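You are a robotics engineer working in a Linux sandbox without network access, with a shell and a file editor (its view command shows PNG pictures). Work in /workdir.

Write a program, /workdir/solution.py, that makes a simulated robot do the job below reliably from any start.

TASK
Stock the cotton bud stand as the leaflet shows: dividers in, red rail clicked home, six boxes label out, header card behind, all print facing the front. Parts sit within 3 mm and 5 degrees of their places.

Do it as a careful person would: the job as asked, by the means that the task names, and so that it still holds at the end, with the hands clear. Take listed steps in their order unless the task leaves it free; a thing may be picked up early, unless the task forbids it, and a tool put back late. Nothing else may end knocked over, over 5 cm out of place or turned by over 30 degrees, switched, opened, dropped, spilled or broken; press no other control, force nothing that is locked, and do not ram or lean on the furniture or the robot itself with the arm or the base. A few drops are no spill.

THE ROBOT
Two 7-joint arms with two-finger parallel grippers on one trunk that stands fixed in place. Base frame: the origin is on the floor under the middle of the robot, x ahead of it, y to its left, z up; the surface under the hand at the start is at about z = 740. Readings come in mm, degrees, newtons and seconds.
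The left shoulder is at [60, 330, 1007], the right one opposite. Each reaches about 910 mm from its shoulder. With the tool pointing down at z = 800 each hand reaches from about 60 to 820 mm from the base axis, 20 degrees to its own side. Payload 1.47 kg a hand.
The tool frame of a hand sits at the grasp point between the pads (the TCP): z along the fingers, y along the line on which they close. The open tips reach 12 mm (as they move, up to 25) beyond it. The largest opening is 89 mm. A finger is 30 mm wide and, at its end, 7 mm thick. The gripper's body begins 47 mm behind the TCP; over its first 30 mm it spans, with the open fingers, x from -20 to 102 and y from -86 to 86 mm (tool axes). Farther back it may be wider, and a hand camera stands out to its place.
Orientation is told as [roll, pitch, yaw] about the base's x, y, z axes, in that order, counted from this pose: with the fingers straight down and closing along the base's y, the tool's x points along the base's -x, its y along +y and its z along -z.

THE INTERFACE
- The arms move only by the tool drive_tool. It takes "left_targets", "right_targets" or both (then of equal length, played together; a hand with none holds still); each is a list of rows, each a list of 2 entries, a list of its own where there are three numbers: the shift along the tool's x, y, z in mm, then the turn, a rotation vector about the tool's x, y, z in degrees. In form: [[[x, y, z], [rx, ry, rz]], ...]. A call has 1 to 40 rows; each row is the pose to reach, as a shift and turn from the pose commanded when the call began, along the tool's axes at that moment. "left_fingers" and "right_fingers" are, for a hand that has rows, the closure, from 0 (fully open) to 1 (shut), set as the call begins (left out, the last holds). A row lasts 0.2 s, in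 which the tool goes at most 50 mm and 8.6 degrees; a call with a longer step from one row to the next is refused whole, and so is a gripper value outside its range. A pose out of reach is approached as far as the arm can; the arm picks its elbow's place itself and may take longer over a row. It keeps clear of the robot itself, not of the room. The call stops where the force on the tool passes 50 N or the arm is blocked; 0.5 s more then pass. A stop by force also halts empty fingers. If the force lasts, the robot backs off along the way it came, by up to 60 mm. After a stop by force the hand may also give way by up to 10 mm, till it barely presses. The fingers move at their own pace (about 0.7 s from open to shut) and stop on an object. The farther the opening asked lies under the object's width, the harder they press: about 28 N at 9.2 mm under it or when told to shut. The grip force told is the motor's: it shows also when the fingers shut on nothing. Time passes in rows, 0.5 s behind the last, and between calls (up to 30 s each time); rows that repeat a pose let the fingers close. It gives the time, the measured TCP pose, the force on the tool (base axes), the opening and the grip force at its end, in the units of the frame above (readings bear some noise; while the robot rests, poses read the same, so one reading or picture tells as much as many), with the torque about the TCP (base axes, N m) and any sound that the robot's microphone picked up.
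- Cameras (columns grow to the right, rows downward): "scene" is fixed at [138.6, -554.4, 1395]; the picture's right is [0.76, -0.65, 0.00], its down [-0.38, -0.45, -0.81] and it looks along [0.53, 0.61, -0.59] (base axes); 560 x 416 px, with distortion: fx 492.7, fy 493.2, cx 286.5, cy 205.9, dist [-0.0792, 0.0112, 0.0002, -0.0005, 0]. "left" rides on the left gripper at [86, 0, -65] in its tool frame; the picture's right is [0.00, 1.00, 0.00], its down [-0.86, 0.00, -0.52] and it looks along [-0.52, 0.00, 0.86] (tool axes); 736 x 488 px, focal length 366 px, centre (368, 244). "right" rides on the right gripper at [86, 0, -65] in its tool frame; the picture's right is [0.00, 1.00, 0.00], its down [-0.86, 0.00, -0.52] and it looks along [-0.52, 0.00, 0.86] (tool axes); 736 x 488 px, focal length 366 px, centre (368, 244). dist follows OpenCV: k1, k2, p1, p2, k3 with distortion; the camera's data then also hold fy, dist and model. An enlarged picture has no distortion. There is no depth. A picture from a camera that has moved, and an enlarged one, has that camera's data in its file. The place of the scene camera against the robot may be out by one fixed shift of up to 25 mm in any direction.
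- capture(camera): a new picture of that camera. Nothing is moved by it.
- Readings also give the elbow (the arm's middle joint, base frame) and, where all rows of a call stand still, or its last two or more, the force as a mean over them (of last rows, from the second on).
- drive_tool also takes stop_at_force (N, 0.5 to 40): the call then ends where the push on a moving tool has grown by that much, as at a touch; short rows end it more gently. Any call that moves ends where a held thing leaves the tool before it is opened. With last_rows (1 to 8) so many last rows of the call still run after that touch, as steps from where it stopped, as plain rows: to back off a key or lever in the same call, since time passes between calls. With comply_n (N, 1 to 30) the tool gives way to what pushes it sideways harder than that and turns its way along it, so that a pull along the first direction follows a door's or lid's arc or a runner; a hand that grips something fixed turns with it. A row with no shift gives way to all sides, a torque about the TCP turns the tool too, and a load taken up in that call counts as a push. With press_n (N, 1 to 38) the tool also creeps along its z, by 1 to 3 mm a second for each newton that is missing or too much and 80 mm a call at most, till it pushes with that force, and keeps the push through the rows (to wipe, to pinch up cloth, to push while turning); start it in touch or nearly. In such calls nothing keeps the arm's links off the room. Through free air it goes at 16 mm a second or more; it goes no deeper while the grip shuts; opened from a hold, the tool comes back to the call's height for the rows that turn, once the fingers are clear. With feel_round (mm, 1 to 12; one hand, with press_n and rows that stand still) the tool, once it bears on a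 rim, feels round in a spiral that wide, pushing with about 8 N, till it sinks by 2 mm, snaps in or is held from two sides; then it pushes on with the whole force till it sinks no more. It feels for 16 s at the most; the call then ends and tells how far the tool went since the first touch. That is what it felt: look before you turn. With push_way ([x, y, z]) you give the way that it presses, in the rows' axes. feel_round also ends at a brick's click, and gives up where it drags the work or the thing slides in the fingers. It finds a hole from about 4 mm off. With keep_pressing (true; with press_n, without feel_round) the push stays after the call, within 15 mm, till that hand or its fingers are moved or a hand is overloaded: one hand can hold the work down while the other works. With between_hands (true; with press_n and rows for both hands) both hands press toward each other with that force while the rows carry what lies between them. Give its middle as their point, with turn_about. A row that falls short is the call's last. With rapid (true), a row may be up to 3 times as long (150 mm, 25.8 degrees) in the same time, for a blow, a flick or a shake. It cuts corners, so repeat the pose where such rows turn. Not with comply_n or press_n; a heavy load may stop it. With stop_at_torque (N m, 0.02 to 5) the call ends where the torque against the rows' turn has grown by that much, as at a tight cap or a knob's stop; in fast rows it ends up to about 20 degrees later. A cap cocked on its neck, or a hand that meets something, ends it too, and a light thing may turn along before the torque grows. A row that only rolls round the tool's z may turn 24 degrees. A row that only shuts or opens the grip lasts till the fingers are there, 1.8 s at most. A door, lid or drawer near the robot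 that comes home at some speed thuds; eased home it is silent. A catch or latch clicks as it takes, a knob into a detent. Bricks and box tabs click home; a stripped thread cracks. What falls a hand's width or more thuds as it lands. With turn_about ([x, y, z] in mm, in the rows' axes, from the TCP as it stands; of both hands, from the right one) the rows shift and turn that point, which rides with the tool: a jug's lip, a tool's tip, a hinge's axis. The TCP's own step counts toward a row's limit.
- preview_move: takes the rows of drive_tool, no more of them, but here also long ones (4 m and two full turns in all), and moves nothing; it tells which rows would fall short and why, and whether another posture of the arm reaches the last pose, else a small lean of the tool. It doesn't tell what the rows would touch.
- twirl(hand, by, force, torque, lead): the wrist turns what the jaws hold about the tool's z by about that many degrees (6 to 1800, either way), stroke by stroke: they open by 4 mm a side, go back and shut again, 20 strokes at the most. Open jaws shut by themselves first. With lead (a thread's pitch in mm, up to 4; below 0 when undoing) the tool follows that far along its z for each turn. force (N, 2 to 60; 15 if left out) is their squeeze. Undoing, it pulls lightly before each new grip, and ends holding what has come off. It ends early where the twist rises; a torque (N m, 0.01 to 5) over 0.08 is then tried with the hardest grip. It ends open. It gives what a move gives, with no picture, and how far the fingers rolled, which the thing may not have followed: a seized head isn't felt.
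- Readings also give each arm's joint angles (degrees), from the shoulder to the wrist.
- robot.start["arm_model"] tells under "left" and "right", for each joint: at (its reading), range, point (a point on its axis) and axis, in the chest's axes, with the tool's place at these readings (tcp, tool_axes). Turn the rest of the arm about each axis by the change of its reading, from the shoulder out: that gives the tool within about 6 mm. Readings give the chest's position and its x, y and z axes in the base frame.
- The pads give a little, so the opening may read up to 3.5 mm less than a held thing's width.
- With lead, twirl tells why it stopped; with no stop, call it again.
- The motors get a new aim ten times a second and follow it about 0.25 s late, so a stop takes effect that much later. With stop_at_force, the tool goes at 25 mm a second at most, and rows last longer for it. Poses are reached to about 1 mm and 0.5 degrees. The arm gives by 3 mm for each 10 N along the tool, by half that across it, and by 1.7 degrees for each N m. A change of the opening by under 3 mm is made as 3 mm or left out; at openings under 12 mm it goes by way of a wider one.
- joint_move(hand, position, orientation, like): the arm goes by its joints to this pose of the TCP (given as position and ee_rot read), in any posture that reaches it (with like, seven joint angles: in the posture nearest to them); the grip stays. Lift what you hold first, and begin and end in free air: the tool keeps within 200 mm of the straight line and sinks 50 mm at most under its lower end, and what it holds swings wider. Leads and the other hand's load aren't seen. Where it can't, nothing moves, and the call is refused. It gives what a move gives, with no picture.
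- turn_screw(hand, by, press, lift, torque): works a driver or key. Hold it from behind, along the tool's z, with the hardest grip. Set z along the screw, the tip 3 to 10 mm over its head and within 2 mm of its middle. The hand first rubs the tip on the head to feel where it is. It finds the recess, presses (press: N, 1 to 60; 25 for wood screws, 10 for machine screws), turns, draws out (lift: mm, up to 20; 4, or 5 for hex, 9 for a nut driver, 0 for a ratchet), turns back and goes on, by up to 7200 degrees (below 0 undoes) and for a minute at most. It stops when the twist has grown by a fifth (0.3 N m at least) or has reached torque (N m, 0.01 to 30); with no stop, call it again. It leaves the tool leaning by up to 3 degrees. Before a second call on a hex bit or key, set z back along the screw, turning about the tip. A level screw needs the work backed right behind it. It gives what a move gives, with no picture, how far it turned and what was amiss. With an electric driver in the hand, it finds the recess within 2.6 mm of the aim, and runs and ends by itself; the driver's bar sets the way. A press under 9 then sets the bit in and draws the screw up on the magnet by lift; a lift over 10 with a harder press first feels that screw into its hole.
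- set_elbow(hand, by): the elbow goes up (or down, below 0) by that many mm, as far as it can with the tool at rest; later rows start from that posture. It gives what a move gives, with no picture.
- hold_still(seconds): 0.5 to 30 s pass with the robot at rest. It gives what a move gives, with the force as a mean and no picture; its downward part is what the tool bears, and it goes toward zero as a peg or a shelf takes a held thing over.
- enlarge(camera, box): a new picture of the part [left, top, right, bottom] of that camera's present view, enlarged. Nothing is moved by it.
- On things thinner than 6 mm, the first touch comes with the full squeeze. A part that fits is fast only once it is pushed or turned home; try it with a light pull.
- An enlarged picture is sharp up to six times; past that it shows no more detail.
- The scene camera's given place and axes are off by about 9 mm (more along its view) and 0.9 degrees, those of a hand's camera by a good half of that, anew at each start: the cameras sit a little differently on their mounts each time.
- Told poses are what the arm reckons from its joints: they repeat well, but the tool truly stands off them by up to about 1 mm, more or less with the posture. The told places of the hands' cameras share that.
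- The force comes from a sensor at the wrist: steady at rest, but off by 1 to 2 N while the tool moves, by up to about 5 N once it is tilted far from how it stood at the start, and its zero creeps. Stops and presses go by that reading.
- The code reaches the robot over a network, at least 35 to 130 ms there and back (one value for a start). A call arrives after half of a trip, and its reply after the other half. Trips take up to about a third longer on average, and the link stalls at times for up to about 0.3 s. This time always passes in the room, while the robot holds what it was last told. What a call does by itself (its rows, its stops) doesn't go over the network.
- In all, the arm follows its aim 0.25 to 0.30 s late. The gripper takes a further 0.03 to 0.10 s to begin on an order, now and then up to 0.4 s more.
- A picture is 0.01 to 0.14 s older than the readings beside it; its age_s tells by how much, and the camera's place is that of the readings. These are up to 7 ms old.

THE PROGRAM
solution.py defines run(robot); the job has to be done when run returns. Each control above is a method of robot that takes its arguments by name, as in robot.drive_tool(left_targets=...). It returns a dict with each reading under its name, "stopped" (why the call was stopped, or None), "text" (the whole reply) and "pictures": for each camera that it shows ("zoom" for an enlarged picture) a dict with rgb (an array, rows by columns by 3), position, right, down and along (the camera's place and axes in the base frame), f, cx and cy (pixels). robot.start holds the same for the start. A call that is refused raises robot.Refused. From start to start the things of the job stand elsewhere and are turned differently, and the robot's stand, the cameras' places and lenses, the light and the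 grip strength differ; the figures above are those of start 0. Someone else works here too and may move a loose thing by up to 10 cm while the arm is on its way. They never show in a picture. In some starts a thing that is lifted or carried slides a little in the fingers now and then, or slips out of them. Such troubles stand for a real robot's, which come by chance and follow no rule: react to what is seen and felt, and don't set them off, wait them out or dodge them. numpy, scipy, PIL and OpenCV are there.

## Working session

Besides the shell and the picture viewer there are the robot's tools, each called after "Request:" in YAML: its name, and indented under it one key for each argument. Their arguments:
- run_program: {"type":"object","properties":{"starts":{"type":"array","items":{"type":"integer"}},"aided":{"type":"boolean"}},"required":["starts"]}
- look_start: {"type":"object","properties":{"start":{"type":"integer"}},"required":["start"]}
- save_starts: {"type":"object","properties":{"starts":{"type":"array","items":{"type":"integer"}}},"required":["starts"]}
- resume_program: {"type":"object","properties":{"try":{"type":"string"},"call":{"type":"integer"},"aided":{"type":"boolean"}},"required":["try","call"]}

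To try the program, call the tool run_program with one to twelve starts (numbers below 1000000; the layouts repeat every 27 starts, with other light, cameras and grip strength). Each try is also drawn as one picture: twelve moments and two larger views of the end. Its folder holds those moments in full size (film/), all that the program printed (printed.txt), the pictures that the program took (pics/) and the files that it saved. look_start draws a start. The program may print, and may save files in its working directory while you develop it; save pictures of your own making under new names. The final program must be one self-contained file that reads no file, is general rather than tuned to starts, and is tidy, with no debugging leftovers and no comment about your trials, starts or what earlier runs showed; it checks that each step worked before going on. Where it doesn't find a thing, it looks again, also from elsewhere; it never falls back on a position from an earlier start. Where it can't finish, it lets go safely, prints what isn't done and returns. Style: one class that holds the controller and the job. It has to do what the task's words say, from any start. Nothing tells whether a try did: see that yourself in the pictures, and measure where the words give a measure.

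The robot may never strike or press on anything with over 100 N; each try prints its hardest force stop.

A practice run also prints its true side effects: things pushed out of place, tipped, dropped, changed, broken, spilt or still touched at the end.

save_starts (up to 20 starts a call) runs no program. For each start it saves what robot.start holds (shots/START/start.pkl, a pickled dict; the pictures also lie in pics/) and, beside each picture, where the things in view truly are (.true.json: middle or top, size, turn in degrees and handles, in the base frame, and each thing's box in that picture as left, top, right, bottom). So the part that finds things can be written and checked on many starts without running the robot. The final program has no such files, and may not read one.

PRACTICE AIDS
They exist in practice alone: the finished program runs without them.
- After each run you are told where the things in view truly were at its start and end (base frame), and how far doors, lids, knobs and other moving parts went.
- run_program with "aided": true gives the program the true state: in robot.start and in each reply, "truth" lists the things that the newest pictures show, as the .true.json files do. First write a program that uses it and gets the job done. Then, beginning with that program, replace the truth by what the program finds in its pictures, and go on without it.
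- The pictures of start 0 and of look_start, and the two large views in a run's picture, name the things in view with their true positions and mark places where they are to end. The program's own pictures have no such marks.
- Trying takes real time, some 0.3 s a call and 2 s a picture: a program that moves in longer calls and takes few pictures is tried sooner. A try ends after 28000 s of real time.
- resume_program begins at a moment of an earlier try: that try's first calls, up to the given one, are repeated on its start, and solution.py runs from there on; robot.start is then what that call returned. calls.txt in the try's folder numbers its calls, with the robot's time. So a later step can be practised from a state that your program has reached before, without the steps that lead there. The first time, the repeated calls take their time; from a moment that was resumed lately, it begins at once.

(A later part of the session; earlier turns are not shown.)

```bash
cd /workdir && cat src/c_vision.py src/d_finding.py
```

```text
    # ---- Pictures ----

    def picture(self, hand, focus=None):
        """A view from a hand at rest, enlarged around the focus points if there are any."""
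        tool = self.tool(hand)
        if focus is None:
            shot = self.robot.capture(camera=hand)['pictures'][hand]
        else:
            lens = self.robot.start['pictures'][hand]
            plain = Record(camera=tool @ self.mount[hand], f=lens['f'], centre=(lens['cx'], lens['cy']))
            pixels, size = self.project(plain, focus)[0], np.array(lens['rgb'].shape[1::-1])
            half = size / 2 * np.clip((np.ptp(pixels, axis=0) / size).max() * 1.1, 0.2, 1)
            middle = np.clip((pixels.min(0) + pixels.max(0)) / 2, half, size - half)
            box = np.r_[middle - half, middle + half].round().astype(int).tolist()
            shot = self.robot.enlarge(camera=hand, box=box)['pictures']['zoom']
        white = self.white.setdefault(hand, np.median(shot['rgb'].reshape(-1, 3), axis=0) + 1)
        other = OTHER[hand]
        hands = [gripper(self.opening(hand)).solids[:9] @ inv(tool),
                 gripper(self.opening(other)).solids @ inv(self.tool(other))]
        return Record(hand=hand, tool=tool, camera=tool @ self.mount[hand], f=shot['f'],
                      centre=np.array([shot['cx'], shot['cy']]) - 0.5,
                      image=(shot['rgb'] / white).astype(np.float32),
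                      hands=np.vstack(hands) - (0, 0, 0, 2.0), maps={})

    def look(self, hand, target, eye, spin=0):
        self.aim(hand, np.asarray(target, float), np.asarray(eye, float), spin)
        self.settle()
        return self.picture(hand)

    @staticmethod
    def project(view, points):
        """The pixels of points, and their depths."""
        seen = (points - view.camera[:3, 3]) @ view.camera[:3, :3]
        depth = np.maximum(seen[..., 2], 1)
        return seen[..., :2] / depth[..., None] * view.f + view.centre, depth

    @staticmethod
    def framed(view, pixels, border=4):
        return ((pixels > border) & (pixels < np.array(view.image.shape[1::-1]) - border - 1)).all(-1)

    def screens(self, group):
        """The solids of all known things that are not in a group."""
        names = [thing.name for thing in group]
        return solids_of(thing for thing in self.things.values() if not thing.lost and thing.name not in names)

    def sight(self, thing, view, solids, stride=1):
        """The edge points of a thing that no solid hides, and how each should look in the view.

        Where both faces of an edge show, the one that looks more upward is the brighter one; but
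        not on a dark thing.
        """
        model, eye, axes = thing.model, view.camera[:3, 3], thing.pose[:3, :3]
        local, sides, colour = model.points[::stride], model.sides[::stride], model.colour[::stride]
        crease = ((sides * (carry(inv(thing.pose), eye) - local)[:, None]).sum(2) > 0).all(1)
        across = sides[:, 1] - sides[:, 0]
        fall = np.sign((-across @ axes[2]).round(1)) * (colour != DARK).any(1)
        outward = np.where(crease[:, None], across * fall[:, None], model.outward[::stride])
        points = carry(thing.pose, local)
        (pixels, along, across), (depth, _, _) = self.project(view, points + 0.1 * np.array(
            [0 * local, model.along[::stride], outward]) @ axes.T)
        along, across, least = along - pixels, across - pixels, 0.015 * view.f / depth
        normal = unit(along[:, ::-1] * (-1, 1))
        facing = (normal * across).sum(1)
        keep = (depth > 20) & (np.linalg.norm(along, axis=1) > least) & (np.abs(facing) > least)
        keep[keep] = ~hidden(points[keep], eye, solids)
        return Record(local=local[keep], points=points[keep], pixels=pixels[keep],
                      normal=(normal * np.sign(facing)[:, None])[keep], ridge=model.ridge[::stride][keep],
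                      colour=np.where(crease[:, None], GREY, colour)[keep])

    def match(self, view, seen, reach):
        """Looks for each edge point within reach pixels across its edge: offsets and strengths."""
        steps = np.arange(-reach - 3, reach + 3.1, 0.5)
        across = seen.pixels[:, None] + seen.normal[:, None] * steps[:, None]
        along = seen.normal[:, None, ::-1] * (-1, 1)
        profile = np.mean([cv2.remap(view.image, (across + k * along).astype(np.float32), None,
                                     cv2.INTER_CUBIC, borderMode=cv2.BORDER_REPLICATE)
                           for k in (-1.5, 0, 1.5)], axis=0)
        slope = -2 * ndimage.gaussian_filter1d(profile, 1.4, axis=1, order=1, mode='nearest')
        bend = -5 * ndimage.gaussian_filter1d(profile, 1.8, axis=1, order=2, mode='nearest')
        signed = (np.where(seen.ridge[:, None, None], bend, slope) * seen.colour[:, None]).sum(2)
        response = np.where(seen.colour.any(1)[:, None], signed, np.sqrt((slope ** 2).mean(2)))
        response /= 0.3 + 0.7 * profile.mean((1, 2))[:, None]
        before, here, after = response[:, 4:-6], response[:, 5:-5], response[:, 6:-4]
        steps = steps[5:-5]
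        peaks = np.where((here >= before) & (here > after) & (here > 0), here, 0)
        best = np.argmax(np.sqrt(peaks) * np.exp(-0.5 * (steps / reach) ** 2), axis=1)
        a, b, c, strength = (v[np.arange(len(best)), best] for v in (before, here, after, peaks))
        offset = steps[best] + np.clip(0.25 * (a - c) / np.minimum(a - 2 * b + c, -1e-6), -0.5, 0.5)
        return offset, strength

    def fit(self, things, views, reaches=(5, 3, 2, 2), loose=None, hints=None):
        """Moves things, and a little the cameras, till the things' edges lie on those in the views.

        Each thing comes with its slack: the spread of six small steps about its pivot. Loose is
        the same for each camera. With hints, one for each view of how the things seem moved in it,
        a step common to all cameras is sought too. Gives the views with their cameras moved. Each
        thing's score is then the share of its visible edge points that were found.
        """
        loose = [(0.3, 0.06)] * len(views) if loose is None else loose
        spread = np.concatenate([thing.slack for thing in things] + [np.repeat(s, 3) for s in loose]
                                + [np.repeat((8, 1) if hints else (1e-4, 1e-4), 3)])
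        steps = np.zeros((len(things) + len(views) + 1, 6))
        origins, cameras = [thing.pose @ shift(*thing.pivot) for thing in things], [v.camera for v in views]
        views = [Record(**vars(view)) for view in views]
        for view, step, hint in zip(views, steps[len(things):], hints or ()):
            step[:] = to_step(inv(hint @ view.camera) @ view.camera)
            view.camera = inv(hint) @ view.camera
        others = self.screens(things)
        for reach in reaches:
            solids = np.vstack([others, solids_of(things)])
            pairs = []
            for (i, thing), (j, view) in product(enumerate(things), enumerate(views)):
                seen = self.sight(thing, view, np.vstack([solids, view.hands]))
                inside = self.framed(view, seen.pixels)
                if inside.any():
                    seen = Record(**{key: value[inside] for key, value in vars(seen).items()})
                    offset, strength = self.match(view, seen, reach)
                    pairs.append(Record(i=i, j=j, seen=seen, strength=strength,
                                        goal=seen.pixels + seen.normal * offset[:, None]))
            for _ in range(3):
                normal, right = np.diag(spread ** -2.0), -steps.ravel() / spread ** 2
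                for pair in pairs:
                    thing, view = things[pair.i], views[pair.j]
                    point = carry(inv(view.camera) @ thing.pose, pair.seen.local)
                    flat, n = point[:, :2] / point[:, 2:], pair.seen.normal
                    pair.miss = ((pair.goal - view.centre - flat * view.f) * n).sum(1)
                    pair.leeway = np.maximum(0.45 * view.f / point[:, 2], 1)
                    pull = np.column_stack([n, -(flat * n).sum(1)]) * view.f / point[:, 2:]
                    own = pull @ view.camera[:3, :3].T @ thing.pose[:3, :3]
                    rows = np.zeros((len(n), len(steps), 6))
                    rows[:, pair.i] = np.c_[own, np.radians(np.cross(pair.seen.local - thing.pivot, own))]
                    rows[:, -1] = rows[:, len(things) + pair.j] = -np.c_[pull, np.radians(np.cross(point, pull))]
                    rows = rows.reshape(len(n), -1)
                    weight = np.clip(pair.strength / 0.08 - 0.2, 0, 1) / (1 + (pair.miss * 4 / reach) ** 2)
                    normal += rows.T @ (rows * weight[:, None])
                    right += rows.T @ (pair.miss * weight)
                steps += np.linalg.solve(normal, right).reshape(-1, 6)
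                for thing, origin, step in zip(things, origins, steps):
                    thing.pose = origin @ from_step(step) @ shift(*-thing.pivot)
                for view, camera, step in zip(views, cameras, steps[len(things):]):
                    view.common = from_step(steps[-1])
                    view.camera = camera @ view.common @ from_step(step)
        for i, thing in enumerate(things):
            found = [(p.strength > 0.02) & (np.abs(p.miss) < p.leeway) for p in pairs if p.i == i]
            thing.count = sum(map(len, found))
            thing.score = sum(map(np.sum, found)) / (thing.count + 5)
        return views

    def printed(self, thing, views):
        """Above zero if the views show a thing's print where it should be, below zero if it is missing."""
        total, solids = 0.0, np.vstack([self.screens([thing]), solids_of([thing])])
        for view, mark in product(views, thing.model.prints):
            points, eye = carry(thing.pose, mark.points), view.camera[:3, 3]
            pixels = self.project(view, points)[0]
            shown = self.framed(view, pixels) & ~hidden(points, eye, np.vstack([solids, view.hands]))
            shown = shown.reshape(2, -1).all(0)
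            if shown.any() and unit(eye - points[0]) @ thing.pose[:3, :3] @ mark.normal > 0.2:
                u, v = pixels.reshape(2, -1, 2)[:, shown].round().astype(int).T
                on, off = view.image[v, u].mean(0)
                contrast = (on - off) @ mark.colour / (0.1 + (on + off).mean() / 2)
                total += shown.mean() * (np.clip(contrast / 0.14, 0, 2) - 1)
        return total

    def right_way_round(self, thing, views, doubt=0.45):
        """A thing's pose, turned over if its print speaks for that by more than the doubt."""
        poses = [thing.pose @ turn(axis, 180, thing.model.middle) for axis in (0 * X, Z, X, Y)]
        return poses[np.argmax([self.printed(moved(thing, pose=pose), views) - doubt * (pose is not poses[0])
                                for pose in poses])]

    @staticmethod
    def edge_maps(view, colour, blur):
        """For twelve directions, how near each pixel lies to an edge of that colour and direction, up to 120."""
        key = tuple(colour), blur
        if key not in view.maps:
            smooth = cv2.GaussianBlur(view.image, (0, 0), 0.8)
            light = 0.3 + 0.7 * cv2.blur(smooth.mean(2), (7, 7))
            channel = smooth @ (colour if np.any(colour) else GREY).astype(np.float32)
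            du, dv = (cv2.Sobel(channel, -1, *order) / -8 / light for order in ((1, 0), (0, 1)))
            maps = []
            for angle in np.radians(np.arange(12) * 30):
                c, s = float(np.cos(angle)), float(np.sin(angle))
                facing = du * c + dv * s
                strength = (facing if np.any(colour) else np.abs(facing)) - np.abs(du * s - dv * c)
                strength = np.clip(strength / 0.05 - 0.1, 0, 1)
                strength = cv2.dilate(strength, np.ones((2 * (blur // 2) + 1,) * 2, np.uint8))
                strength = cv2.GaussianBlur(strength, (0, 0), blur * 0.5)
                maps.append(strength - 0.7 * cv2.blur(strength, (8 * blur + 9,) * 2))
            view.maps[key] = (np.array(maps) * 120).round().astype(np.int8)
        return view.maps[key]

    def scan(self, things, views, plane, places, angles, step, solids=np.zeros((0, 8, 4))):
        """Tries things as one group at many places and angles in a plane.

        Gives, for the best angles at the best places, a score and the move that brings them there.
        """
        found, middle = [], places.mean(0)
        offsets = (places - middle) @ plane[:3, :2].T
        for angle in angles:
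            group = [moved(thing, plane @ shift(*middle) @ turn(Z, angle) @ inv(plane)) for thing in things]
            blocking = np.vstack([solids_of(group), solids])
            total, inside, count = np.zeros(len(places)), np.zeros(len(places)), 0
            for thing, view in product(group, views):
                stride = round(np.sqrt(len(thing.model.points)) / 5)
                seen = self.sight(thing, view, np.vstack([blocking, view.hands]), stride)
                range_to = np.linalg.norm(carry(plane, (*middle, 0)) - view.camera[:3, 3])
                blur = min((1, 2, 3, 5, 8), key=lambda b: abs(b - 0.7 * step * view.f / range_to))
                x, y, z = (np.float32(carry(inv(view.camera), seen.points).T[..., None])
                           + np.float32((offsets @ view.camera[:3, :3]).T[:, None]))
                scale, (rows, columns) = np.float32(view.f) / np.maximum(z, 1), view.image.shape[:2]
                u, v = ((w * scale + np.float32(c + 0.5)).astype(np.int32) for w, c in zip((x, y), view.centre))
                framed = (u > 4) & (u < columns - 5) & (v > 4) & (v < rows - 5)
                way = np.round(np.degrees(np.arctan2(*seen.normal.T[::-1])) / 30).astype(np.int32) % 12
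                cells = ((way[:, None] * rows + v) * columns + u) * framed
                for colour in set(map(tuple, seen.colour)):
                    own = (seen.colour == colour).all(1)
                    total += (self.edge_maps(view, np.array(colour), blur).take(cells[own]) * framed[own]).sum(0)
                inside += framed.sum(0)
                count += len(way)
            scores = total / np.maximum(inside, 0.5 * count + 1)
            best = np.argmax(scores)
            found.append((scores[best], plane @ shift(*places[best]) @ turn(Z, angle) @ inv(plane)))
        scores = np.array([score for score, _ in found])
        peaks = scores == ndimage.maximum_filter1d(scores, 5, mode='nearest')
        return sorted((hit for hit, peak in zip(found, peaks) if peak), key=lambda hit: -hit[0])[:3]

    # ---- Finding things ----

    @staticmethod
    def thing(kind, pose=np.eye(4), name=None, rest=None):
        """A thing that stands on the table, or in a rest."""
        lean = 2.0 if kind in ('divider', 'card', 'rail') else 0.15
        return Record(name=name or kind, kind=kind, model=SHAPES[kind], pose=pose, rest=rest, lost=False,
                      astray=False, sought=0, count=0, score=0.0, pivot=np.zeros(3),
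                      slack=np.array([10, 10, 0.5, lean, 0.15, 5]))

    def group(self, thing):
        """A thing, and with it the rest that it is or stands in, and what else stands in that."""
        rest = thing.rest or thing.name
        return [thing] + [other for other in self.things.values()
                          if other is not thing and rest in (other.name, other.rest)]

    def warm(self, view, points, within):
        """Which points lie, in the view, within so many mm of something wooden, red or yellow."""
        if 'warm' not in view.maps:
            red, _, blue = cv2.split(cv2.blur(view.image, (3, 3)))
            cool = (red - blue < 0.11 * (red + blue + 0.2)).astype(np.uint8)
            view.maps['warm'] = cv2.distanceTransform(cool, cv2.DIST_L2, 3)
        pixels, depth = self.project(view, points)
        framed = self.framed(view, pixels)
        u, v = (pixels * framed[:, None]).astype(int).T
        return framed & (view.maps['warm'][v, u] < within * view.f / depth)

    def search(self, group, views, area, yaws, mark=None, tries=12):
        """Finds copies of a group of things that stands at the origin, in an area of the table.

        A mark (height, mm) narrows the search to where warm colour shows that near the group's axis.
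        """
        hits, plane = [], shift(z=TABLE)
        group = [moved(thing, plane) for thing in group]
        for x, y in product(*(np.arange(low, high, 100) for low, high in area)):
            places = block(np.arange(x, x + 100, 4.0), np.arange(y, y + 100, 4.0), [TABLE + 40])
            aside = [(np.abs(self.project(v, places.mean(0))[0] / v.centre - 1).max(), i) for i, v in enumerate(views)]
            seeing = [views[i] for off, i in sorted(aside)[:2] if off < 1.1]
            if mark and seeing:
                places[:, 2] = TABLE + mark[0]
                places = places[np.any([self.warm(view, places, mark[1]) for view in seeing], axis=0)]
            if seeing and len(places):
                hits += self.scan(group, seeing, plane, places[:, :2], yaws, 4)
        for view in views:
            view.maps.clear()
        found = [[moved(thing, move) for thing in group] for _, move in sorted(hits, key=lambda hit: -hit[0])[:tries]]
        for copies in found:
            self.fit(copies, views, (6, 4, 3, 2, 2))
        return sorted(found, key=lambda copies: -sum(thing.score for thing in copies))

    def refine(self, group, views, span=9, twist=4, plane=None):
        """Copies of things that stand together, moved by up to span mm if the views show them better so."""
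        step = max(1.5, span / 25)
        hits = self.scan(group, views, levelled(group[0].pose) if plane is None else plane, grid(span, step),
                         np.linspace(-twist, twist, 9 if twist < 10 else 25), step, self.screens(group))
        results = []
        for move, bonus in [(np.eye(4), 0.04)] + [(move, 0) for _, move in hits[:2]]:
            copies = [moved(thing, move, slack=np.minimum(thing.slack, (1, 3, 3, 3, 3, 2))) for thing in group]
            self.fit(copies, views, (7, 5, 3, 2, 2))
            results.append((np.average([c.score for c in copies], weights=[c.count + 1 for c in copies]) + bonus, copies))
        return self.seat(max(results, key=lambda result: result[0])[1], views)

    def seat(self, group, views):
        """Fits once more the parts of a group that stand in a rest, now with their feet in its slots."""
        rests = {thing.name: thing for thing in group}
        parts = [thing for thing in group if thing.rest in rests]
        for part in parts:
            rest = rests[part.rest].pose
            own = inv(rest) @ part.pose
            slot = np.sign(own[1, 3]) * REST_SLOT * (part.rest == 'card rest')
            twist = np.degrees(np.arctan(own[1, 0] / own[0, 0]))
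            top = carry(part.pose, part.model.corners.max(0) * Z)
            part.pose = upright(rest @ shift(own[0, 3], slot, own[2, 3]) @ turn(Z, -twist) @ frame(*own[:3, :3].T, 0 * X))
            _, aside, high = carry(inv(part.pose), top)
            part.pose = part.pose @ turn(X, -np.degrees(np.arctan2(aside, high)))
            part.slack = part.slack * (1, 0, 1, 1, 1, 0) + (0, 0.2, 0, 0, 0, 0.1)
        if parts:
            self.fit(group, views, (3, 2, 2))
            for part in parts:
                part.slack = part.slack * (1, 0, 1, 1, 1, 0) + (0, 10, 0, 0, 0, 5)
        return group

    def calibrate(self, hand, views):
        """Corrects where a camera sits on its hand, from views of the stand; tells if that worked."""
        stand = self.thing('stand', levelled(self.things['stand'].pose))
        stand.slack[2] = 0.3
        hints = [self.scan([stand], [view], stand.pose, grid(28, 2), np.arange(-4, 4.1), 2)[0][1]
                 for view in views]
        correction = self.fit([stand], views, (7, 5, 3, 2, 2), hints=hints)[0].common
        if stand.score < 0.8:
            return False
        self.things['stand'] = stand
        self.mount[hand] = self.mount[hand] @ correction
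        return True

    def overview(self):
        """Views of the whole table from both hands, from other places after each setback."""
        views = []
        for hand, (ahead, aside, back) in product(HANDS, ((650, 190, (150, -60)), (640, 450, (80, 50)))):
            target = np.array([ahead, aside * SIDE[hand], TABLE])
            eye = target + (-back[0] - 70 * (self.setbacks % 3), (60 * (self.setbacks % 2) - back[1]) * SIDE[hand], 500)
            views.append(self.look(hand, target, eye))
        return views

    def find_stand(self, views):
        """Finds the stand, in each camera's views apart, as the cameras do not agree yet."""
        found = [stand for hand in HANDS for stand, in self.search(
            [self.thing('stand')], [view for view in views if view.hand == hand],
            ((500, 860), (-200, 300)), np.arange(-125, -54, 2.5), tries=3) if stand.score > 0.7]
        if not found:
            raise RuntimeError('the stand is not to be seen')
        self.things['stand'] = max(found, key=lambda stand: stand.score * stand.count)

    def calibrate_hands(self):
        middle = carry(self.things['stand'].pose, (0, 0, 40))
        for hand in HANDS:
            places = (-110, (-110, 60, 260)), (-35, (-40, -20, 290)), (35, (-160, 120, 230)), (110, (-80, 20, 270))
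            if hand not in self.calibrated:
                views = [self.look(hand, middle, middle + np.multiply(eye, (1, SIDE[hand], 1)), spin)
                         for spin, eye in places]
                if not self.calibrate(hand, views):
                    raise RuntimeError(f'the {hand} camera does not show the stand well')
                self.calibrated.append(hand)
                self.watch(hand)

    def watch(self, hand):
        """Puts a hand beside the stand, out of the other one's way, with the stand in its view."""
        middle = carry(self.things['stand'].pose, (0, 0, 50))
        back, aside, up = ((230, 330, 310), (290, 290, 270), (170, 350, 350))[self.setbacks // 2 % 3]
        self.aim(hand, middle, middle + (-back, aside * SIDE[hand], up), 180)
        if self.opening(hand) < 80 and not self.holds(hand):
            self.fingers(hand, FULL_OPENING)

    def find_parts(self, views):
        """Finds the leaflet, the rests and the parts."""
        def best(group, area, yaws, mark=None, tries=12, least=0.7):
            found = self.search(group, views, area, yaws, mark, tries)
            if not found or found[0][-1].score < least:
                raise RuntimeError(f'the {group[-1].name} is not to be seen')
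            self.things.update({thing.name: thing for thing in self.seat(found[0], views)})

        area, (x, y) = ((360, 960), (-560, 740)), self.things['stand'].pose[:2, 3]
        best([self.thing('leaflet')], ((x + 150, x + 350), (y - 130, y + 170)), np.arange(-110, -69, 4), None, 4, 0.45)
        boxes = []
        for box, in self.search([self.thing('box', shift(-20))], views, area, np.arange(0, 360, 12), (76, 4), 30):
            if box.score > 0.65 and distance(centre(box), solids_of(boxes + [self.things['stand']])) > 15:
                boxes.append(moved(box, name=f'box {len(boxes) + 1}'))
        if len(boxes) < 6:
            raise RuntimeError('not all boxes are to be seen')
        self.things.update({box.name: box for box in boxes[:6]})
        for kind, name, pose, yaws, mark in (
                ('rail', 'rail', shift(z=5), np.arange(-180, 0, 2), (20, 8)),
                ('card', 'card', shift(0, REST_SLOT, 6), np.arange(0, 360, 4), (30, 35)),
                ('divider', 'right divider', shift(z=6), np.arange(0, 360, 5), (30, 15))):
            best([self.thing(kind + ' rest'), self.thing(kind, pose, name, kind + ' rest')], area, yaws, mark)
            self.things[name].pose = self.right_way_round(self.things[name], views)
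        slot = self.things['card rest'].pose @ shift(0, -REST_SLOT, 6)
        copies = [self.refine([self.thing('divider', slot @ turn(Z, yaw), 'left divider', 'card rest')], views, 3, 1)[0]
                  for yaw in (0, 180)]
        self.things['left divider'] = max(copies, key=lambda copy: copy.score)
        left, right = self.things['card rest'].pose[1, 3] + 140, self.things['divider rest'].pose[1, 3] - 75
        self.fences = [block((280, 1200), (left, 1200), (TABLE, TABLE + 140)),
                       block((280, 1200), (-1200, right), (TABLE, TABLE + 110))]

    def take_stock(self):
        self.things = {}
        views = self.overview()
        self.find_stand(views)
        self.calibrate_hands()
        for view in views:
            view.camera = view.tool @ self.mount[view.hand]
        self.find_parts(views)
        self.surveyed = True
        self.note(*self.things.values())
```

```bash
cd /workdir && cat src/e_planning.py
```

```text
    # ---- Planning a grasp for both ends of a trip ----

    @staticmethod
    def places():
        """The places in the stand, in the leaflet's order, each with the ways that lead into it.

        A way lists the part's poses in the stand's frame, from above the place to where it is let
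        go; at its mouth, the part's lead is about to enter. Long plates enter with a corner first.
        Leaning forward on the way leaves the fingers room behind a box, and spares the arm some reach.
        """
        def slot(kind, place, ways, lead=0 * X):
            return Record(kind=kind, place=place, ways=ways, lead=lead, part=None, sits=None)

        def way(place, steps, mouth, lead=0 * X):
            poses = [shift(x, y, z - place[2, 3]) @ place @ turn(Y, -tilt, lead) for x, y, z, tilt in steps]
            return [Record(poses=poses, mouth=mouth, cost=0)]

        slots = []
        for x in (LANE / 2, -LANE / 2):
            place = shift(x, -1.6, DIVIDER_SEAT) @ turn(Z, 90)
            steps = [(0, y, z, 0) for y, z in ((-3.5, HIGH_FLOOR + 28), (-3.5, HIGH_FLOOR + 3), (-3.5, LOW_FLOOR - 3),
                                               (0, LOW_FLOOR - 3), (0, DIVIDER_SEAT))]
            slots.append(slot('divider', place, way(place, steps, 1), 30 * X))
        place, lead = shift(0, GROOVE_Y, RAIL_SEAT), -169 * X
        steps = ((4.5, -6, LOW_FLOOR + 26, 3.6), (4.5, -6, LOW_FLOOR + 3, 3.6), (4.5, 0, LOW_FLOOR + 3, 3.6),
                 (4.5, 0, LOW_FLOOR - 4, 3.6), (-3, 0, LOW_FLOOR - 4, 3.6), (-2.8, 0, LOW_FLOOR - 6, 0),
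                 (-2.6, 0, RAIL_SEAT + 1, 0))
        slots.append(slot('rail', place, way(place, steps, 2, lead), lead))
        for front, back, floor, wall, over in ((1.15, 48.6, HIGH_FLOOR, RIB, DIVIDER_SEAT + 108),
                                               (GROOVE_Y + 3, -20.05, LOW_FLOOR, RAIL_SEAT + 32 - LOW_FLOOR, 98)):
            for x in (0, -LANE - 0.1, LANE + 0.1):
                ways = []
                for lean in (0, 3, 6, 8, 10, 12, 16, 20, 24):
                    overhang = wall * np.tan(np.radians(lean))
                    play = max((back - front - 43 - overhang) / 2, 0.9)
                    steps = [(play, over + 20), (play, over)] + [(play, floor + 2), (-1, floor + 2)] * int(overhang > 2.5)
                    poses = [shift(x, front + overhang + y, z) @ turn(X, lean) @ shift(y=21.5)
                             for y, z in steps + [(steps[-1][0], floor)]]
                    if overhang < 4.3:
                        ways.append(Record(poses=poses, mouth=1, cost=(lean + 2 * overhang) / 7))
                slots.append(slot('box', shift(x, (front + back) / 2, floor), ways))
        place, lead = shift(0, CARD_Y, CARD_SEAT), -100 * X
        steps = ((2.5, 0, HIGH_FLOOR + 95, 2), (2.5, 0, HIGH_FLOOR + 3, 2), (2.5, 0, HIGH_FLOOR - 4, 2),
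                 (-1.5, 0, HIGH_FLOOR - 4, 2), (-1.5, 0, HIGH_FLOOR - 5, 0), (0, 0, CARD_SEAT, 0))
        ways = way(place, steps, 1, lead)
        ways[0].poses[0] = ways[0].poses[0] @ turn(X, 12)
        return slots + [slot('card', place, ways, lead)]

    def ways_into(self, slot, stand=None):
        stand = self.things['stand'].pose if stand is None else stand
        return [Record(**dict(vars(way), poses=[stand @ pose for pose in way.poses])) for way in slot.ways]

    def spots(self, part):
        """Ways to set a part down on free table near the stand: a box upright or on one end, a plate leaning low."""
        stand, taken, ways = self.things['stand'].pose, [], []
        stances = {(0, 0): 0, (0, 90): 5, (0, -90): 5} if part.kind == 'box' else {
            (lean, tilt): 4 - abs(lean) / 20 for lean in (-80, -50, 0, 50, 80) for tilt in (0, 90, 180, 270)}
        around = joined([(thing.model, thing.pose) for thing in self.things.values() if thing is not part]
                        + [(bulk(self.fences, 1e4), np.eye(4))])
        places = block(np.arange(360, 700, 20), np.arange(-400, 540, 20), [TABLE])
        room = distance(places + 8 * Z, around.solids)
        costs = (np.linalg.norm(places - centre(part), axis=1) / 300 + np.abs(places - stand[:3, 3])[:, 1] / 200
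                 + places[:, 0] / 300 - np.minimum(room, 110) / 30)
        for i in np.argsort(costs):
            if room[i] > 45 and len(taken) < 4 and all(np.linalg.norm(places[i] - other) > 90 for other in taken):
                taken.append(places[i])
                for yaw, ((lean, tilt), price) in product(np.arange(-180, 180, 30), stances.items()):
                    pose = frame(*levelled(stand)[:3, :3].T, places[i]) @ turn(Z, yaw) @ turn(X, lean) @ turn(Y, tilt)
                    pose = pose @ shift(*-part.model.middle)
                    pose = shift(z=TABLE - carry(pose, part.model.corners)[:, 2].min()) @ pose
                    if clearance(part.model, [pose], around, 25) >= 22:
                        ways.append(Record(poses=[shift(z=22) @ pose, pose], mouth=0,
                                           cost=costs[i] - costs.min() + (price or abs(yaw) / 60)))
        return ways

    def approaches(self, part, anyhow):
        """The poses in which the fingers meet a part and lift it, clear of the stand if it is in there.

        Anyhow, they may meet a far box askew, as if it leaned toward the robot.
        """
        found, rise, stand = [], LIFT[part.kind], joined([(SHAPES['stand'], self.things['stand'].pose)])
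        while part.astray and rise < 70 and clearance(part.model, [shift(z=rise) @ part.pose], stand) < 0:
            rise += 10
        for lean in (0, 5, -5, 10, -10, 15, -15, 20, -20) if anyhow and part.kind == 'box' and not part.astray else [0]:
            pose = (part.pose if part.astray else upright(part.pose)) @ turn(X, lean, 60 * Z)
            found.append(Record(poses=[pose, shift(z=rise) @ pose], lean=lean, cost=abs(lean) / 5))
        return found

    def effort(self, hand, way, tools, reach=WRIST_REACH):
        """What a way costs with each of these grasps; infinite where the arm is too short or would come from below."""
        stretch = np.max([self.stretch(hand, pose @ tools) for pose in way.poses], axis=0)
        heights = np.array([pose[2] @ tools for pose in way.poses])
        lowest = (heights[..., :3] @ BODY_CORNERS.T + heights[..., 3:]).min((0, -1))
        tilt = np.degrees(np.arccos(np.clip(-heights[-1, ..., 2], -1, 1)))
        cost = way.cost + tilt / 40 + np.maximum(stretch - 620, 0) / 25
        return np.where((stretch < reach) & (tilt < 92) & (lowest > TABLE), cost, np.inf)

    def plan_take(self, hand, thing, grasp, ways, around, budget=np.inf, room=3.0):
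        """The cheapest free way to close the fingers on a part with this grasp, or None.

        A grasp by the very tips is for a plate that lies flat; they then go down to what it lies on.
        """
        own = joined([(thing.model, thing.pose)])
        shy = shift(z=-room - 2) if grasp.depth < 6 else np.eye(4)
        for way in ways:
            cost = float(self.effort(hand, way, grasp.tool, UTMOST_REACH))
            tool, lifted = (pose @ grasp.tool for pose in way.poses)
            if cost >= budget or clearance(gripper(grasp.width), [tool @ shy], around) < room:
                continue
            for spare in (22, 32, 45, 14, 10) if thing.kind == 'box' else (20, 14, 10):
                opening = min(grasp.width + spare, 88)
                mover, before = gripper(opening), tool @ shift(z=-grasp.depth - 22)
                entry = between(before, tool @ shy, 10, 5)[::-1]
                if (clearance(mover, [tool], own) >= 4 and clearance(mover, entry[:1], around) >= room
                        and clearance(mover, entry + [before, lifted], around) >= room):
                    return Record(way=way, tools=[before, tool, lifted], opening=opening, cost=cost + (spare < 20) * 0.4)
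        return None

    def plan_put(self, hand, kind, grasp, ways, around, budget=np.inf, room=3.0):
        """The cheapest free way to bring a part so held to its place, or None."""
        costs = [float(self.effort(hand, way, grasp.tool, UTMOST_REACH)) for way in ways]
        for i in np.argsort(costs)[:12]:
            if costs[i] >= budget:
                break
            tools = [pose @ grasp.tool for pose in ways[i].poses]
            if clearance(gripper(grasp.width), tools[::-1], around) < room + 0.5:
                continue
            away = tools[-1] @ shift(z=-grasp.depth - 14)
            wanted = 14 + int(150 * abs(tools[-1][2, 1])) * (kind == 'box')
            for spare in (wanted, 22, 14, 10, 7) if kind == 'box' else (14, 10):
                opening = min(grasp.width + min(spare, wanted), 88)
                if clearance(gripper(opening), between(away, tools[-1], 12, 5), around) >= room - 0.5:
                    return Record(way=ways[i], tools=tools + [away], opening=opening, cost=costs[i] + (spare < 10) * 0.3)
        return None

    def way_for(self, hand, kind, grasp, ways, around, room):
        """The like, with a posture in which the arm gets along it."""
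        put = self.plan_put(hand, kind, grasp, ways, around, room=room)
        if put:
            put.posture = self.posture_for(hand, put.tools, around)
        return put if put and put.posture is not None else None

    def connects(self, hand, part, grasp, take, put, around):
        """Whether there is a route from where a part is lifted to where it is put, and to a part astray at all."""
        bulk_ = joined([(gripper(grasp.width), np.eye(4)), (part.model, inv(grasp.tool))])
        lifted = Record(hand=hand, pose=take.tools[-1], joints=self.follow(hand, take.posture, take.tools, around),
                        loaded=True, bulk=bulk_)
        pose, joints = self.home(hand)
        empty = Record(hand=hand, pose=pose, joints=joints, loaded=False, bulk=gripper(take.opening))
        return (self.route(lifted, put.tools[0], put.posture, around)
                and (not part.astray or self.route(empty, take.tools[0], take.posture, self.obstacles(hand, arm=False))))

    def plan(self, hand, part, ways, budget=12.0, anyhow=False, routed=True):
        """The cheapest grasp with which a hand can take a part and bring it along one of the ways, or None."""
        options, around, best = grasps(part.kind, anyhow), self.obstacles(hand, part.name, arm=False), None
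        tools = np.array([grasp.tool for grasp in options])
        approaches = self.approaches(part, anyhow)
        taking = np.min([self.effort(hand, way, tools) for way in approaches], axis=0)
        putting = np.full(len(options), np.inf)
        near = taking < budget
        for way in ways:
            putting[near] = np.minimum(putting[near], self.effort(hand, way, tools[near]))
        least = np.array([grasp.cost for grasp in options]) + taking + putting
        failures = 0
        for i in np.argsort(least):
            if least[i] >= budget or failures > 50:
                break
            grasp = options[i]
            take = self.plan_take(hand, part, grasp, approaches, around, budget - grasp.cost - putting[i])
            put = take and self.plan_put(hand, part.kind, grasp, ways, around, budget - grasp.cost - take.cost)
            if not put:
                continue
            take.posture, put.posture = (self.posture_for(hand, each.tools, around) for each in (take, put))
            if take.posture is None or put.posture is None:
                failures += 1
                continue
            spin = abs(take.posture[6]) + abs(put.posture[6]) + abs(take.posture[6] - put.posture[6])
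            cost = grasp.cost + take.cost + put.cost + spin / 30
            if cost < budget:
                if routed and not self.connects(hand, part, grasp, take, put, around):
                    failures += 7
                    continue
                best, budget = Record(hand=hand, part=part, grasp=grasp, take=take, put=put, anyhow=anyhow, cost=cost), cost - 0.1
        return best

    def choose(self, parts, ways, budget=12.0, anyhow=False):
        """The cheapest plan for any of these parts; no hand reaches far over to the other one's side."""
        best = None
        for part, hand in product(parts, HANDS):
            if SIDE[hand] * (centre(part) - self.things['stand'].pose[:3, 3])[1] > -130:
                best = self.plan(hand, part, ways, best.cost if best else budget, anyhow) or best
        return best
```

```bash
cd /workdir && cat src/f_hands.py
```

```text
    # ---- Taking and putting ----

    def grab(self, plan):
        """Goes to a part, makes sure of where it and its neighbours are, and closes the fingers on it."""
        hand, part, grasp = plan.hand, plan.part, plan.grasp
        self.note('plan', part.name, hand, plan.cost, grasp.depth, grasp.width, to_step(grasp.tool))
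        (self.go_home if part.astray else self.watch)(OTHER[hand])
        self.fingers(hand, plan.take.opening)
        self.travel(hand, plan.take.tools[0], plan.take.posture)
        self.settle()
        views = [self.picture(hand)]
        copies = self.refine(self.group(part), views)
        self.note('close look', *copies)
        if copies[0].score < 0.55:
            part.lost = True
            raise RuntimeError(f'the {part.name} is not where it was')
        for copy in copies:
            if copy.score > 0.55:
                self.things[copy.name].pose = copy.pose
        for other in self.things.values():
            if other.kind == 'box' and other is not part and self.setbacks < 3:
                copy = moved(other)
                self.fit([copy], views, (4, 2, 2))
                if copy.count > 90 and copy.score < 0.3:
                    other.lost = True
                    raise RuntimeError(f'the {other.name} is not where it was')
        take = self.plan_take(hand, part, grasp, self.approaches(part, plan.anyhow), self.obstacles(hand, part.name), room=1.0)
        if take is None:
            raise RuntimeError(f'the way to the {part.name} is not free')
        self.move(hand, take.tools[0], pace=8, opening=take.opening)
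        self.pinch(hand, part, grasp, take)
        return take

    def pinch(self, hand, part, grasp, take):
        """Goes in from before a part and closes the fingers on it; comes back out where that fails."""
        before, tool = take.tools[:2]
        if grasp.depth < 6:
            longer = fingertip(grasp.width) - fingertip(take.opening)
            there = (self.drive(hand, tool @ shift(z=-8), pace=4, touch=4)
                     and not self.drive(hand, tool @ shift(z=longer + 4), pace=0.6, touch=3))
            there = there and carry(inv(tool), self.tool(hand)[:3, 3])[2] > longer - 2
            self.drive(hand, self.aimed[hand] @ shift(z=-longer - 0.5), pace=2)
        else:
            there = self.drive(hand, tool, pace=4, touch=4)
        if there and self.close_on(hand, part, grasp, take.way.lean):
            return
        self.fingers(hand, take.opening)
        self.drive(hand, before, pace=6, touch=8)
        raise RuntimeError(f'the fingers did not close on the {part.name}')

    def close_on(self, hand, part, grasp, lean=0):
        """Closes the fingers, gently on a box; tells whether they hold the part.

        A box that is met askew may stay so or come straight; the width held tells which.
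        """
        skews = np.radians(np.linspace(0, abs(lean), 6))
        widths = grasp.width * (np.cos(skews) + 1 / np.cos(skews)) / 2 + grasp.depth * np.tan(skews)
        for opening in np.arange(widths[-1] - 4, grasp.width - 8, -3.5) if part.kind == 'box' else [0]:
            self.fingers(hand, opening)
            if self.state[hand + '_grip_force'] > 11:
                break
        width = self.state[hand + '_grip_width']
        wedge = part.kind == 'divider' and grasp.width > 4
        if not max(2, grasp.width - 3 - 8 * wedge) < width < widths[-1] + 3 + 3 * wedge:
            return False
        skew = turn(X, np.sign(lean) * np.degrees(np.interp(width, widths, skews)), 60 * Z)
        self.held = Record(hand=hand, part=part, grasp=Record(**dict(vars(grasp), tool=skew @ grasp.tool)))
        return True

    def lift(self, plan):
        take = self.grab(plan)
        plan.part.rest = None
        self.move(plan.hand, take.tools[2], pace=5, touch=15 if plan.part.astray else None)

    def let_go(self, held, opening):
        if self.held is held:
            self.held = None
        self.fingers(held.hand, opening)
        self.move(held.hand, self.aimed[held.hand] @ shift(z=-held.grasp.depth - 14), pace=5)

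    def way_for_held(self, ways):
        """How the part, as it is held now, can go along one of these ways; or None."""
        held = self.held
        return self.way_for(held.hand, held.part.kind, held.grasp, ways, self.obstacles(held.hand, arm=False), 1)

    def set_down(self, put=None):
        """Sets the held part down on the table, as planned if it is still held so."""
        hand, part = self.held.hand, self.held.part
        put = (put and self.way_for_held([put.way])) or self.way_for_held(self.spots(part))
        if put is None:
            raise RuntimeError(f'there is no room to set the {part.name} down')
        self.travel(hand, put.tools[0], put.posture)
        self.drive(hand, shift(z=-6) @ put.tools[1], pace=2, touch=4)
        self.lay(part, put.way.poses[-1])
        self.let_go(self.held, put.opening)

    def slide_card(self):
        """Uncovers the divider beside the card: the card goes along its slot and up onto the slot's end."""
        card = self.things['card']

        def poses():
            rest = self.things['card rest'].pose
            slot = rest @ shift(y=carry(inv(rest), card.pose[:3, 3])[1]) @ turn(Z, 180 * (rest[0, 0] < 0))
            start = inv(slot) @ upright(card.pose)
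            own = turn(Z, 180 * (start[0, 0] < 0))
            tilted = turn(Y, -np.degrees(np.arctan2(24, 93))) @ shift(100) @ own
            return [slot @ step for step in (shift(z=8) @ start, shift(start[0, 3] - 96, 0, 14) @ tilted,
                                             shift(10, 0, 14) @ tilted, shift(10, 0, 6.8) @ tilted)]

        plan = self.plan('left', card, [Record(poses=poses(), cost=0)], routed=False)
        if plan is None:
            raise RuntimeError('the card is out of reach')
        self.grab(plan)
        card.slack = card.slack + (0, 0, 1.5, 0, 2, 0)
        for pose, pace in zip(poses(), (3, 3, 6, 2)):
            self.move('left', pose @ plan.grasp.tool, pace)
        self.let_go(self.held, 18)
        self.settle()
        for copy in self.refine(self.group(card), [self.picture('left')], 4, 2):
            self.note('slid', copy)
            if copy.score > 0.75:
                self.things[copy.name].pose = copy.pose

    def sight_stand(self, hand, focus=()):
        """Finds the stand as this hand reckons; gives its view, and the other hand's made to agree."""
        self.settle()
        stand = self.things['stand']
        views = [self.picture(hand), self.picture(OTHER[hand], np.vstack([carry(stand.pose, stand.model.corners), *focus]))]
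        for span in (14, 110):
            whole, = self.refine([stand], views, span, span / 4)
            agreed = self.fit([whole], views, (5, 3, 2, 2), [FIXED, LOOSE])
            self.note('stand', span, whole, to_step(inv(views[1].camera) @ agreed[1].camera))
            if whole.score > 0.62:
                bare = moved(whole, model=Record(**dict(vars(SHAPES['stand']), solids=stand.model.solids)))
                agreed = self.fit([bare], agreed, (2, 2), [FIXED, (0.1, 0.02)])
                stand.pose = bare.pose if gap(bare.pose, whole.pose)[0] < 1.5 else whole.pose
                return agreed
        stand.lost = True
        raise RuntimeError('the stand is not where it was')

    def regard(self, views):
        """Finds how the held part sits in the fingers; the first view is the holding hand's."""
        tool, part, grasp = self.tool(self.held.hand), self.held.part, self.held.grasp
        closing = np.abs(grasp.tool[:3, 1])
        loose = moved(part, pivot=grasp.tool[:3, 3], slack=np.r_[5 - 4.7 * closing, 0.2 + 3.8 * closing])
        for span, twist in ((24, 16), (50, 60)):
            held, = self.refine([loose], views, span, twist, tool @ turn(X, 90))
            self.fit([held], views, (3, 2, 2), [FIXED, (0.3, 0.05)])
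            self.note('measured', self.things['stand'], held, to_step(inv(part.pose) @ held.pose))
            if held.score > 0.55:
                part.pose = self.right_way_round(held, views)
                self.held.grasp = Record(**dict(vars(grasp), tool=inv(part.pose) @ tool))
                return
        raise RuntimeError(f'the {part.name} is not to be seen in the hand')

    def measure(self):
        """Finds anew where the stand is and how the held part sits in the fingers."""
        part = self.held.part
        self.regard(self.sight_stand(self.held.hand, [carry(part.pose, part.model.corners)]))

    def way_in(self, slot):
        put = self.way_for_held(self.ways_into(slot))
        if put is None:
            raise RuntimeError(f'the {self.held.part.name} cannot be brought to its place as it is held')
        return put

    def feel(self, hand, tools, across=None):
        """Follows poses till something stops the way down; a stop to the side moves the way over.

        A plate that bears on the rim of its slot is rubbed across it once, so that it drops in.
        """
        bias = self.aimed[hand] @ inv(tools[0])
        for before, tool in zip(tools, tools[1:]):
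            sideways = abs((tool - before)[2, 3]) < 0.5
            if self.drive(hand, bias @ tool, pace=0.6 if sideways else 1.5, touch=4):
                continue
            if sideways:
                bias = shift(*(self.aimed[hand] - bias @ tool)[:2, 3]) @ bias
                continue
            if across is None or (self.tool(hand) - tools[-1])[2, 3] < 10:
                return
            self.note('rub', self.tool(hand)[2, 3] - tools[-1][2, 3])
            self.play(hand, [shift(*across * np.sin(angle) - 1.4 * Z) @ self.aimed[hand]
                             for angle in np.linspace(0, 2 * np.pi, 25)])
            if not self.drive(hand, bias @ tool, pace=1.5, touch=4):
                return

    def insert(self, slot):
        """Brings the held part over its place and feels it in, a little aside if it does not go."""
        hand, part = self.held.hand, self.held.part
        put = self.way_in(slot)
        for _ in range(3):
            self.travel(hand, put.tools[0], put.posture)
            if self.setbacks or self.at_home(OTHER[hand]):
                self.watch(OTHER[hand])
            self.measure()
            put = self.way_in(slot)
            if gap(self.tool(hand), put.tools[0])[0] < 15:
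                break
        for tool in put.tools[:put.way.mouth + 1]:
            self.move(hand, tool, pace=4, touch=5)
        for attempt, aside in enumerate((0, 0, 1, -1, 2, -2)):
            if attempt or slot.kind != 'box':
                self.measure()
                put = self.way_in(slot)
            offset = shift(*put.way.poses[-1][:3, 1] * aside * 0.6)
            mouth, *inside = [offset @ tool for tool in put.tools[put.way.mouth:-1]]
            self.move(hand, mouth, pace=4, touch=8)
            if slot.kind != 'box':
                self.trim(hand, mouth, carry(inv(self.held.grasp.tool), slot.lead))
            across = put.way.poses[-1][:3, 1] * RUB[slot.kind] if slot.kind in RUB else None
            self.feel(hand, [mouth] + inside + [shift(z=-4) @ inside[-1]], across)
            left = self.tool(hand)[2, 3] - inside[-1][2, 3]
            self.note('stopped', left, to_step(inv(self.things['stand'].pose @ slot.place) @ part.pose))
            if left < (3.5 if slot.kind == 'box' else 6):
                break
            self.move(hand, shift(z=mouth[2, 3] - self.tool(hand)[2, 3]) @ self.aimed[hand], pace=4)
        else:
            raise RuntimeError(f'the {part.name} does not go in')
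        if slot.kind == 'rail':
            self.click_home(hand)
        self.lay(part, self.things['stand'].pose @ slot.place)
        slot.part = part
        self.let_go(self.held, put.opening)
        if not self.admit(slot, self.sight_stand(hand, [carry(part.pose, part.model.corners)])):
            raise RuntimeError(f'the {part.name} does not sit in its place')

    def click_home(self, hand):
        """Presses the held rail down ever harder, till a light pull no longer lifts it."""
        for force in (18, 28, 40):
            self.drive(hand, shift(z=-25) @ self.aimed[hand], pace=1, touch=force)
            if not self.drive(hand, shift(z=4) @ self.aimed[hand], pace=0.5, touch=3):
                return
        raise RuntimeError('the rail does not click home')

    def card_stretch(self, stand):
        """How far the left arm has to reach, at best, to put the card into a stand that stands so."""
        tools = np.array([grasp.tool for grasp in grasps('card') if grasp.depth > 25 and grasp.tool[2, 3] > 165
                          and grasp.tool[2, 2] < -0.7 and abs(grasp.tool[0, 3]) < 70])
        poses = self.ways_into(self.slots[-1], stand)[0].poses
        return np.max([self.stretch('left', pose @ tools) for pose in poses], axis=0).min()

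    def draw_stand(self):
        """Pulls the left end of a stand nearer, behind its rail, till the card's slot is within reach."""
        stand = self.things['stand']
        first = stand.pose
        for _ in range(3):
            if self.card_stretch(stand.pose) < WRIST_REACH - 11:
                return
            around = joined([(thing.model, thing.pose) for thing in self.things.values() if thing is not stand])
            poses = [stand.pose]
            while (self.card_stretch(poses[-1]) > WRIST_REACH - 16 and gap(poses[-1], first)[0] < 38
                   and clearance(SHAPES['stand'], poses[-1:], around) > 6):
                poses.append(poses[-1] @ turn(Z, 0.5, 208 * X))
            if len(poses) < 3:
                return
            self.watch('right')
            self.fingers('left', 0)
            around = self.obstacles('left')
            for spin in (180, 0):
                hook = shift(-135, GROOVE_Y + 19, LOW_FLOOR + 29) @ turn(Z, spin) @ frame(*TOOL_DOWN, 0 * X)
                above = shift(z=30) @ stand.pose @ hook
                posture = self.posture_for('left', [above, stand.pose @ hook, poses[-1] @ hook], around)
                if posture is not None:
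                    break
            else:
                raise RuntimeError('the stand is out of reach')
            self.travel('left', above, posture)
            self.sight_stand('left')
            if gap(stand.pose, poses[0])[0] > 4:
                continue
            self.move('left', poses[0] @ hook, pace=4, touch=4)
            self.play('left', [pose @ shift(y=-3) @ hook for pose in poses], touch=25)
            self.note('pulled', len(poses), self.force('left'))
            stand.pose = poses[-1]
            self.drive('left', shift(*3 * stand.pose[:3, 1]) @ self.tool('left'), pace=3)
            self.move('left', shift(z=40) @ self.aimed['left'], pace=8)
            self.sight_stand('left')
```

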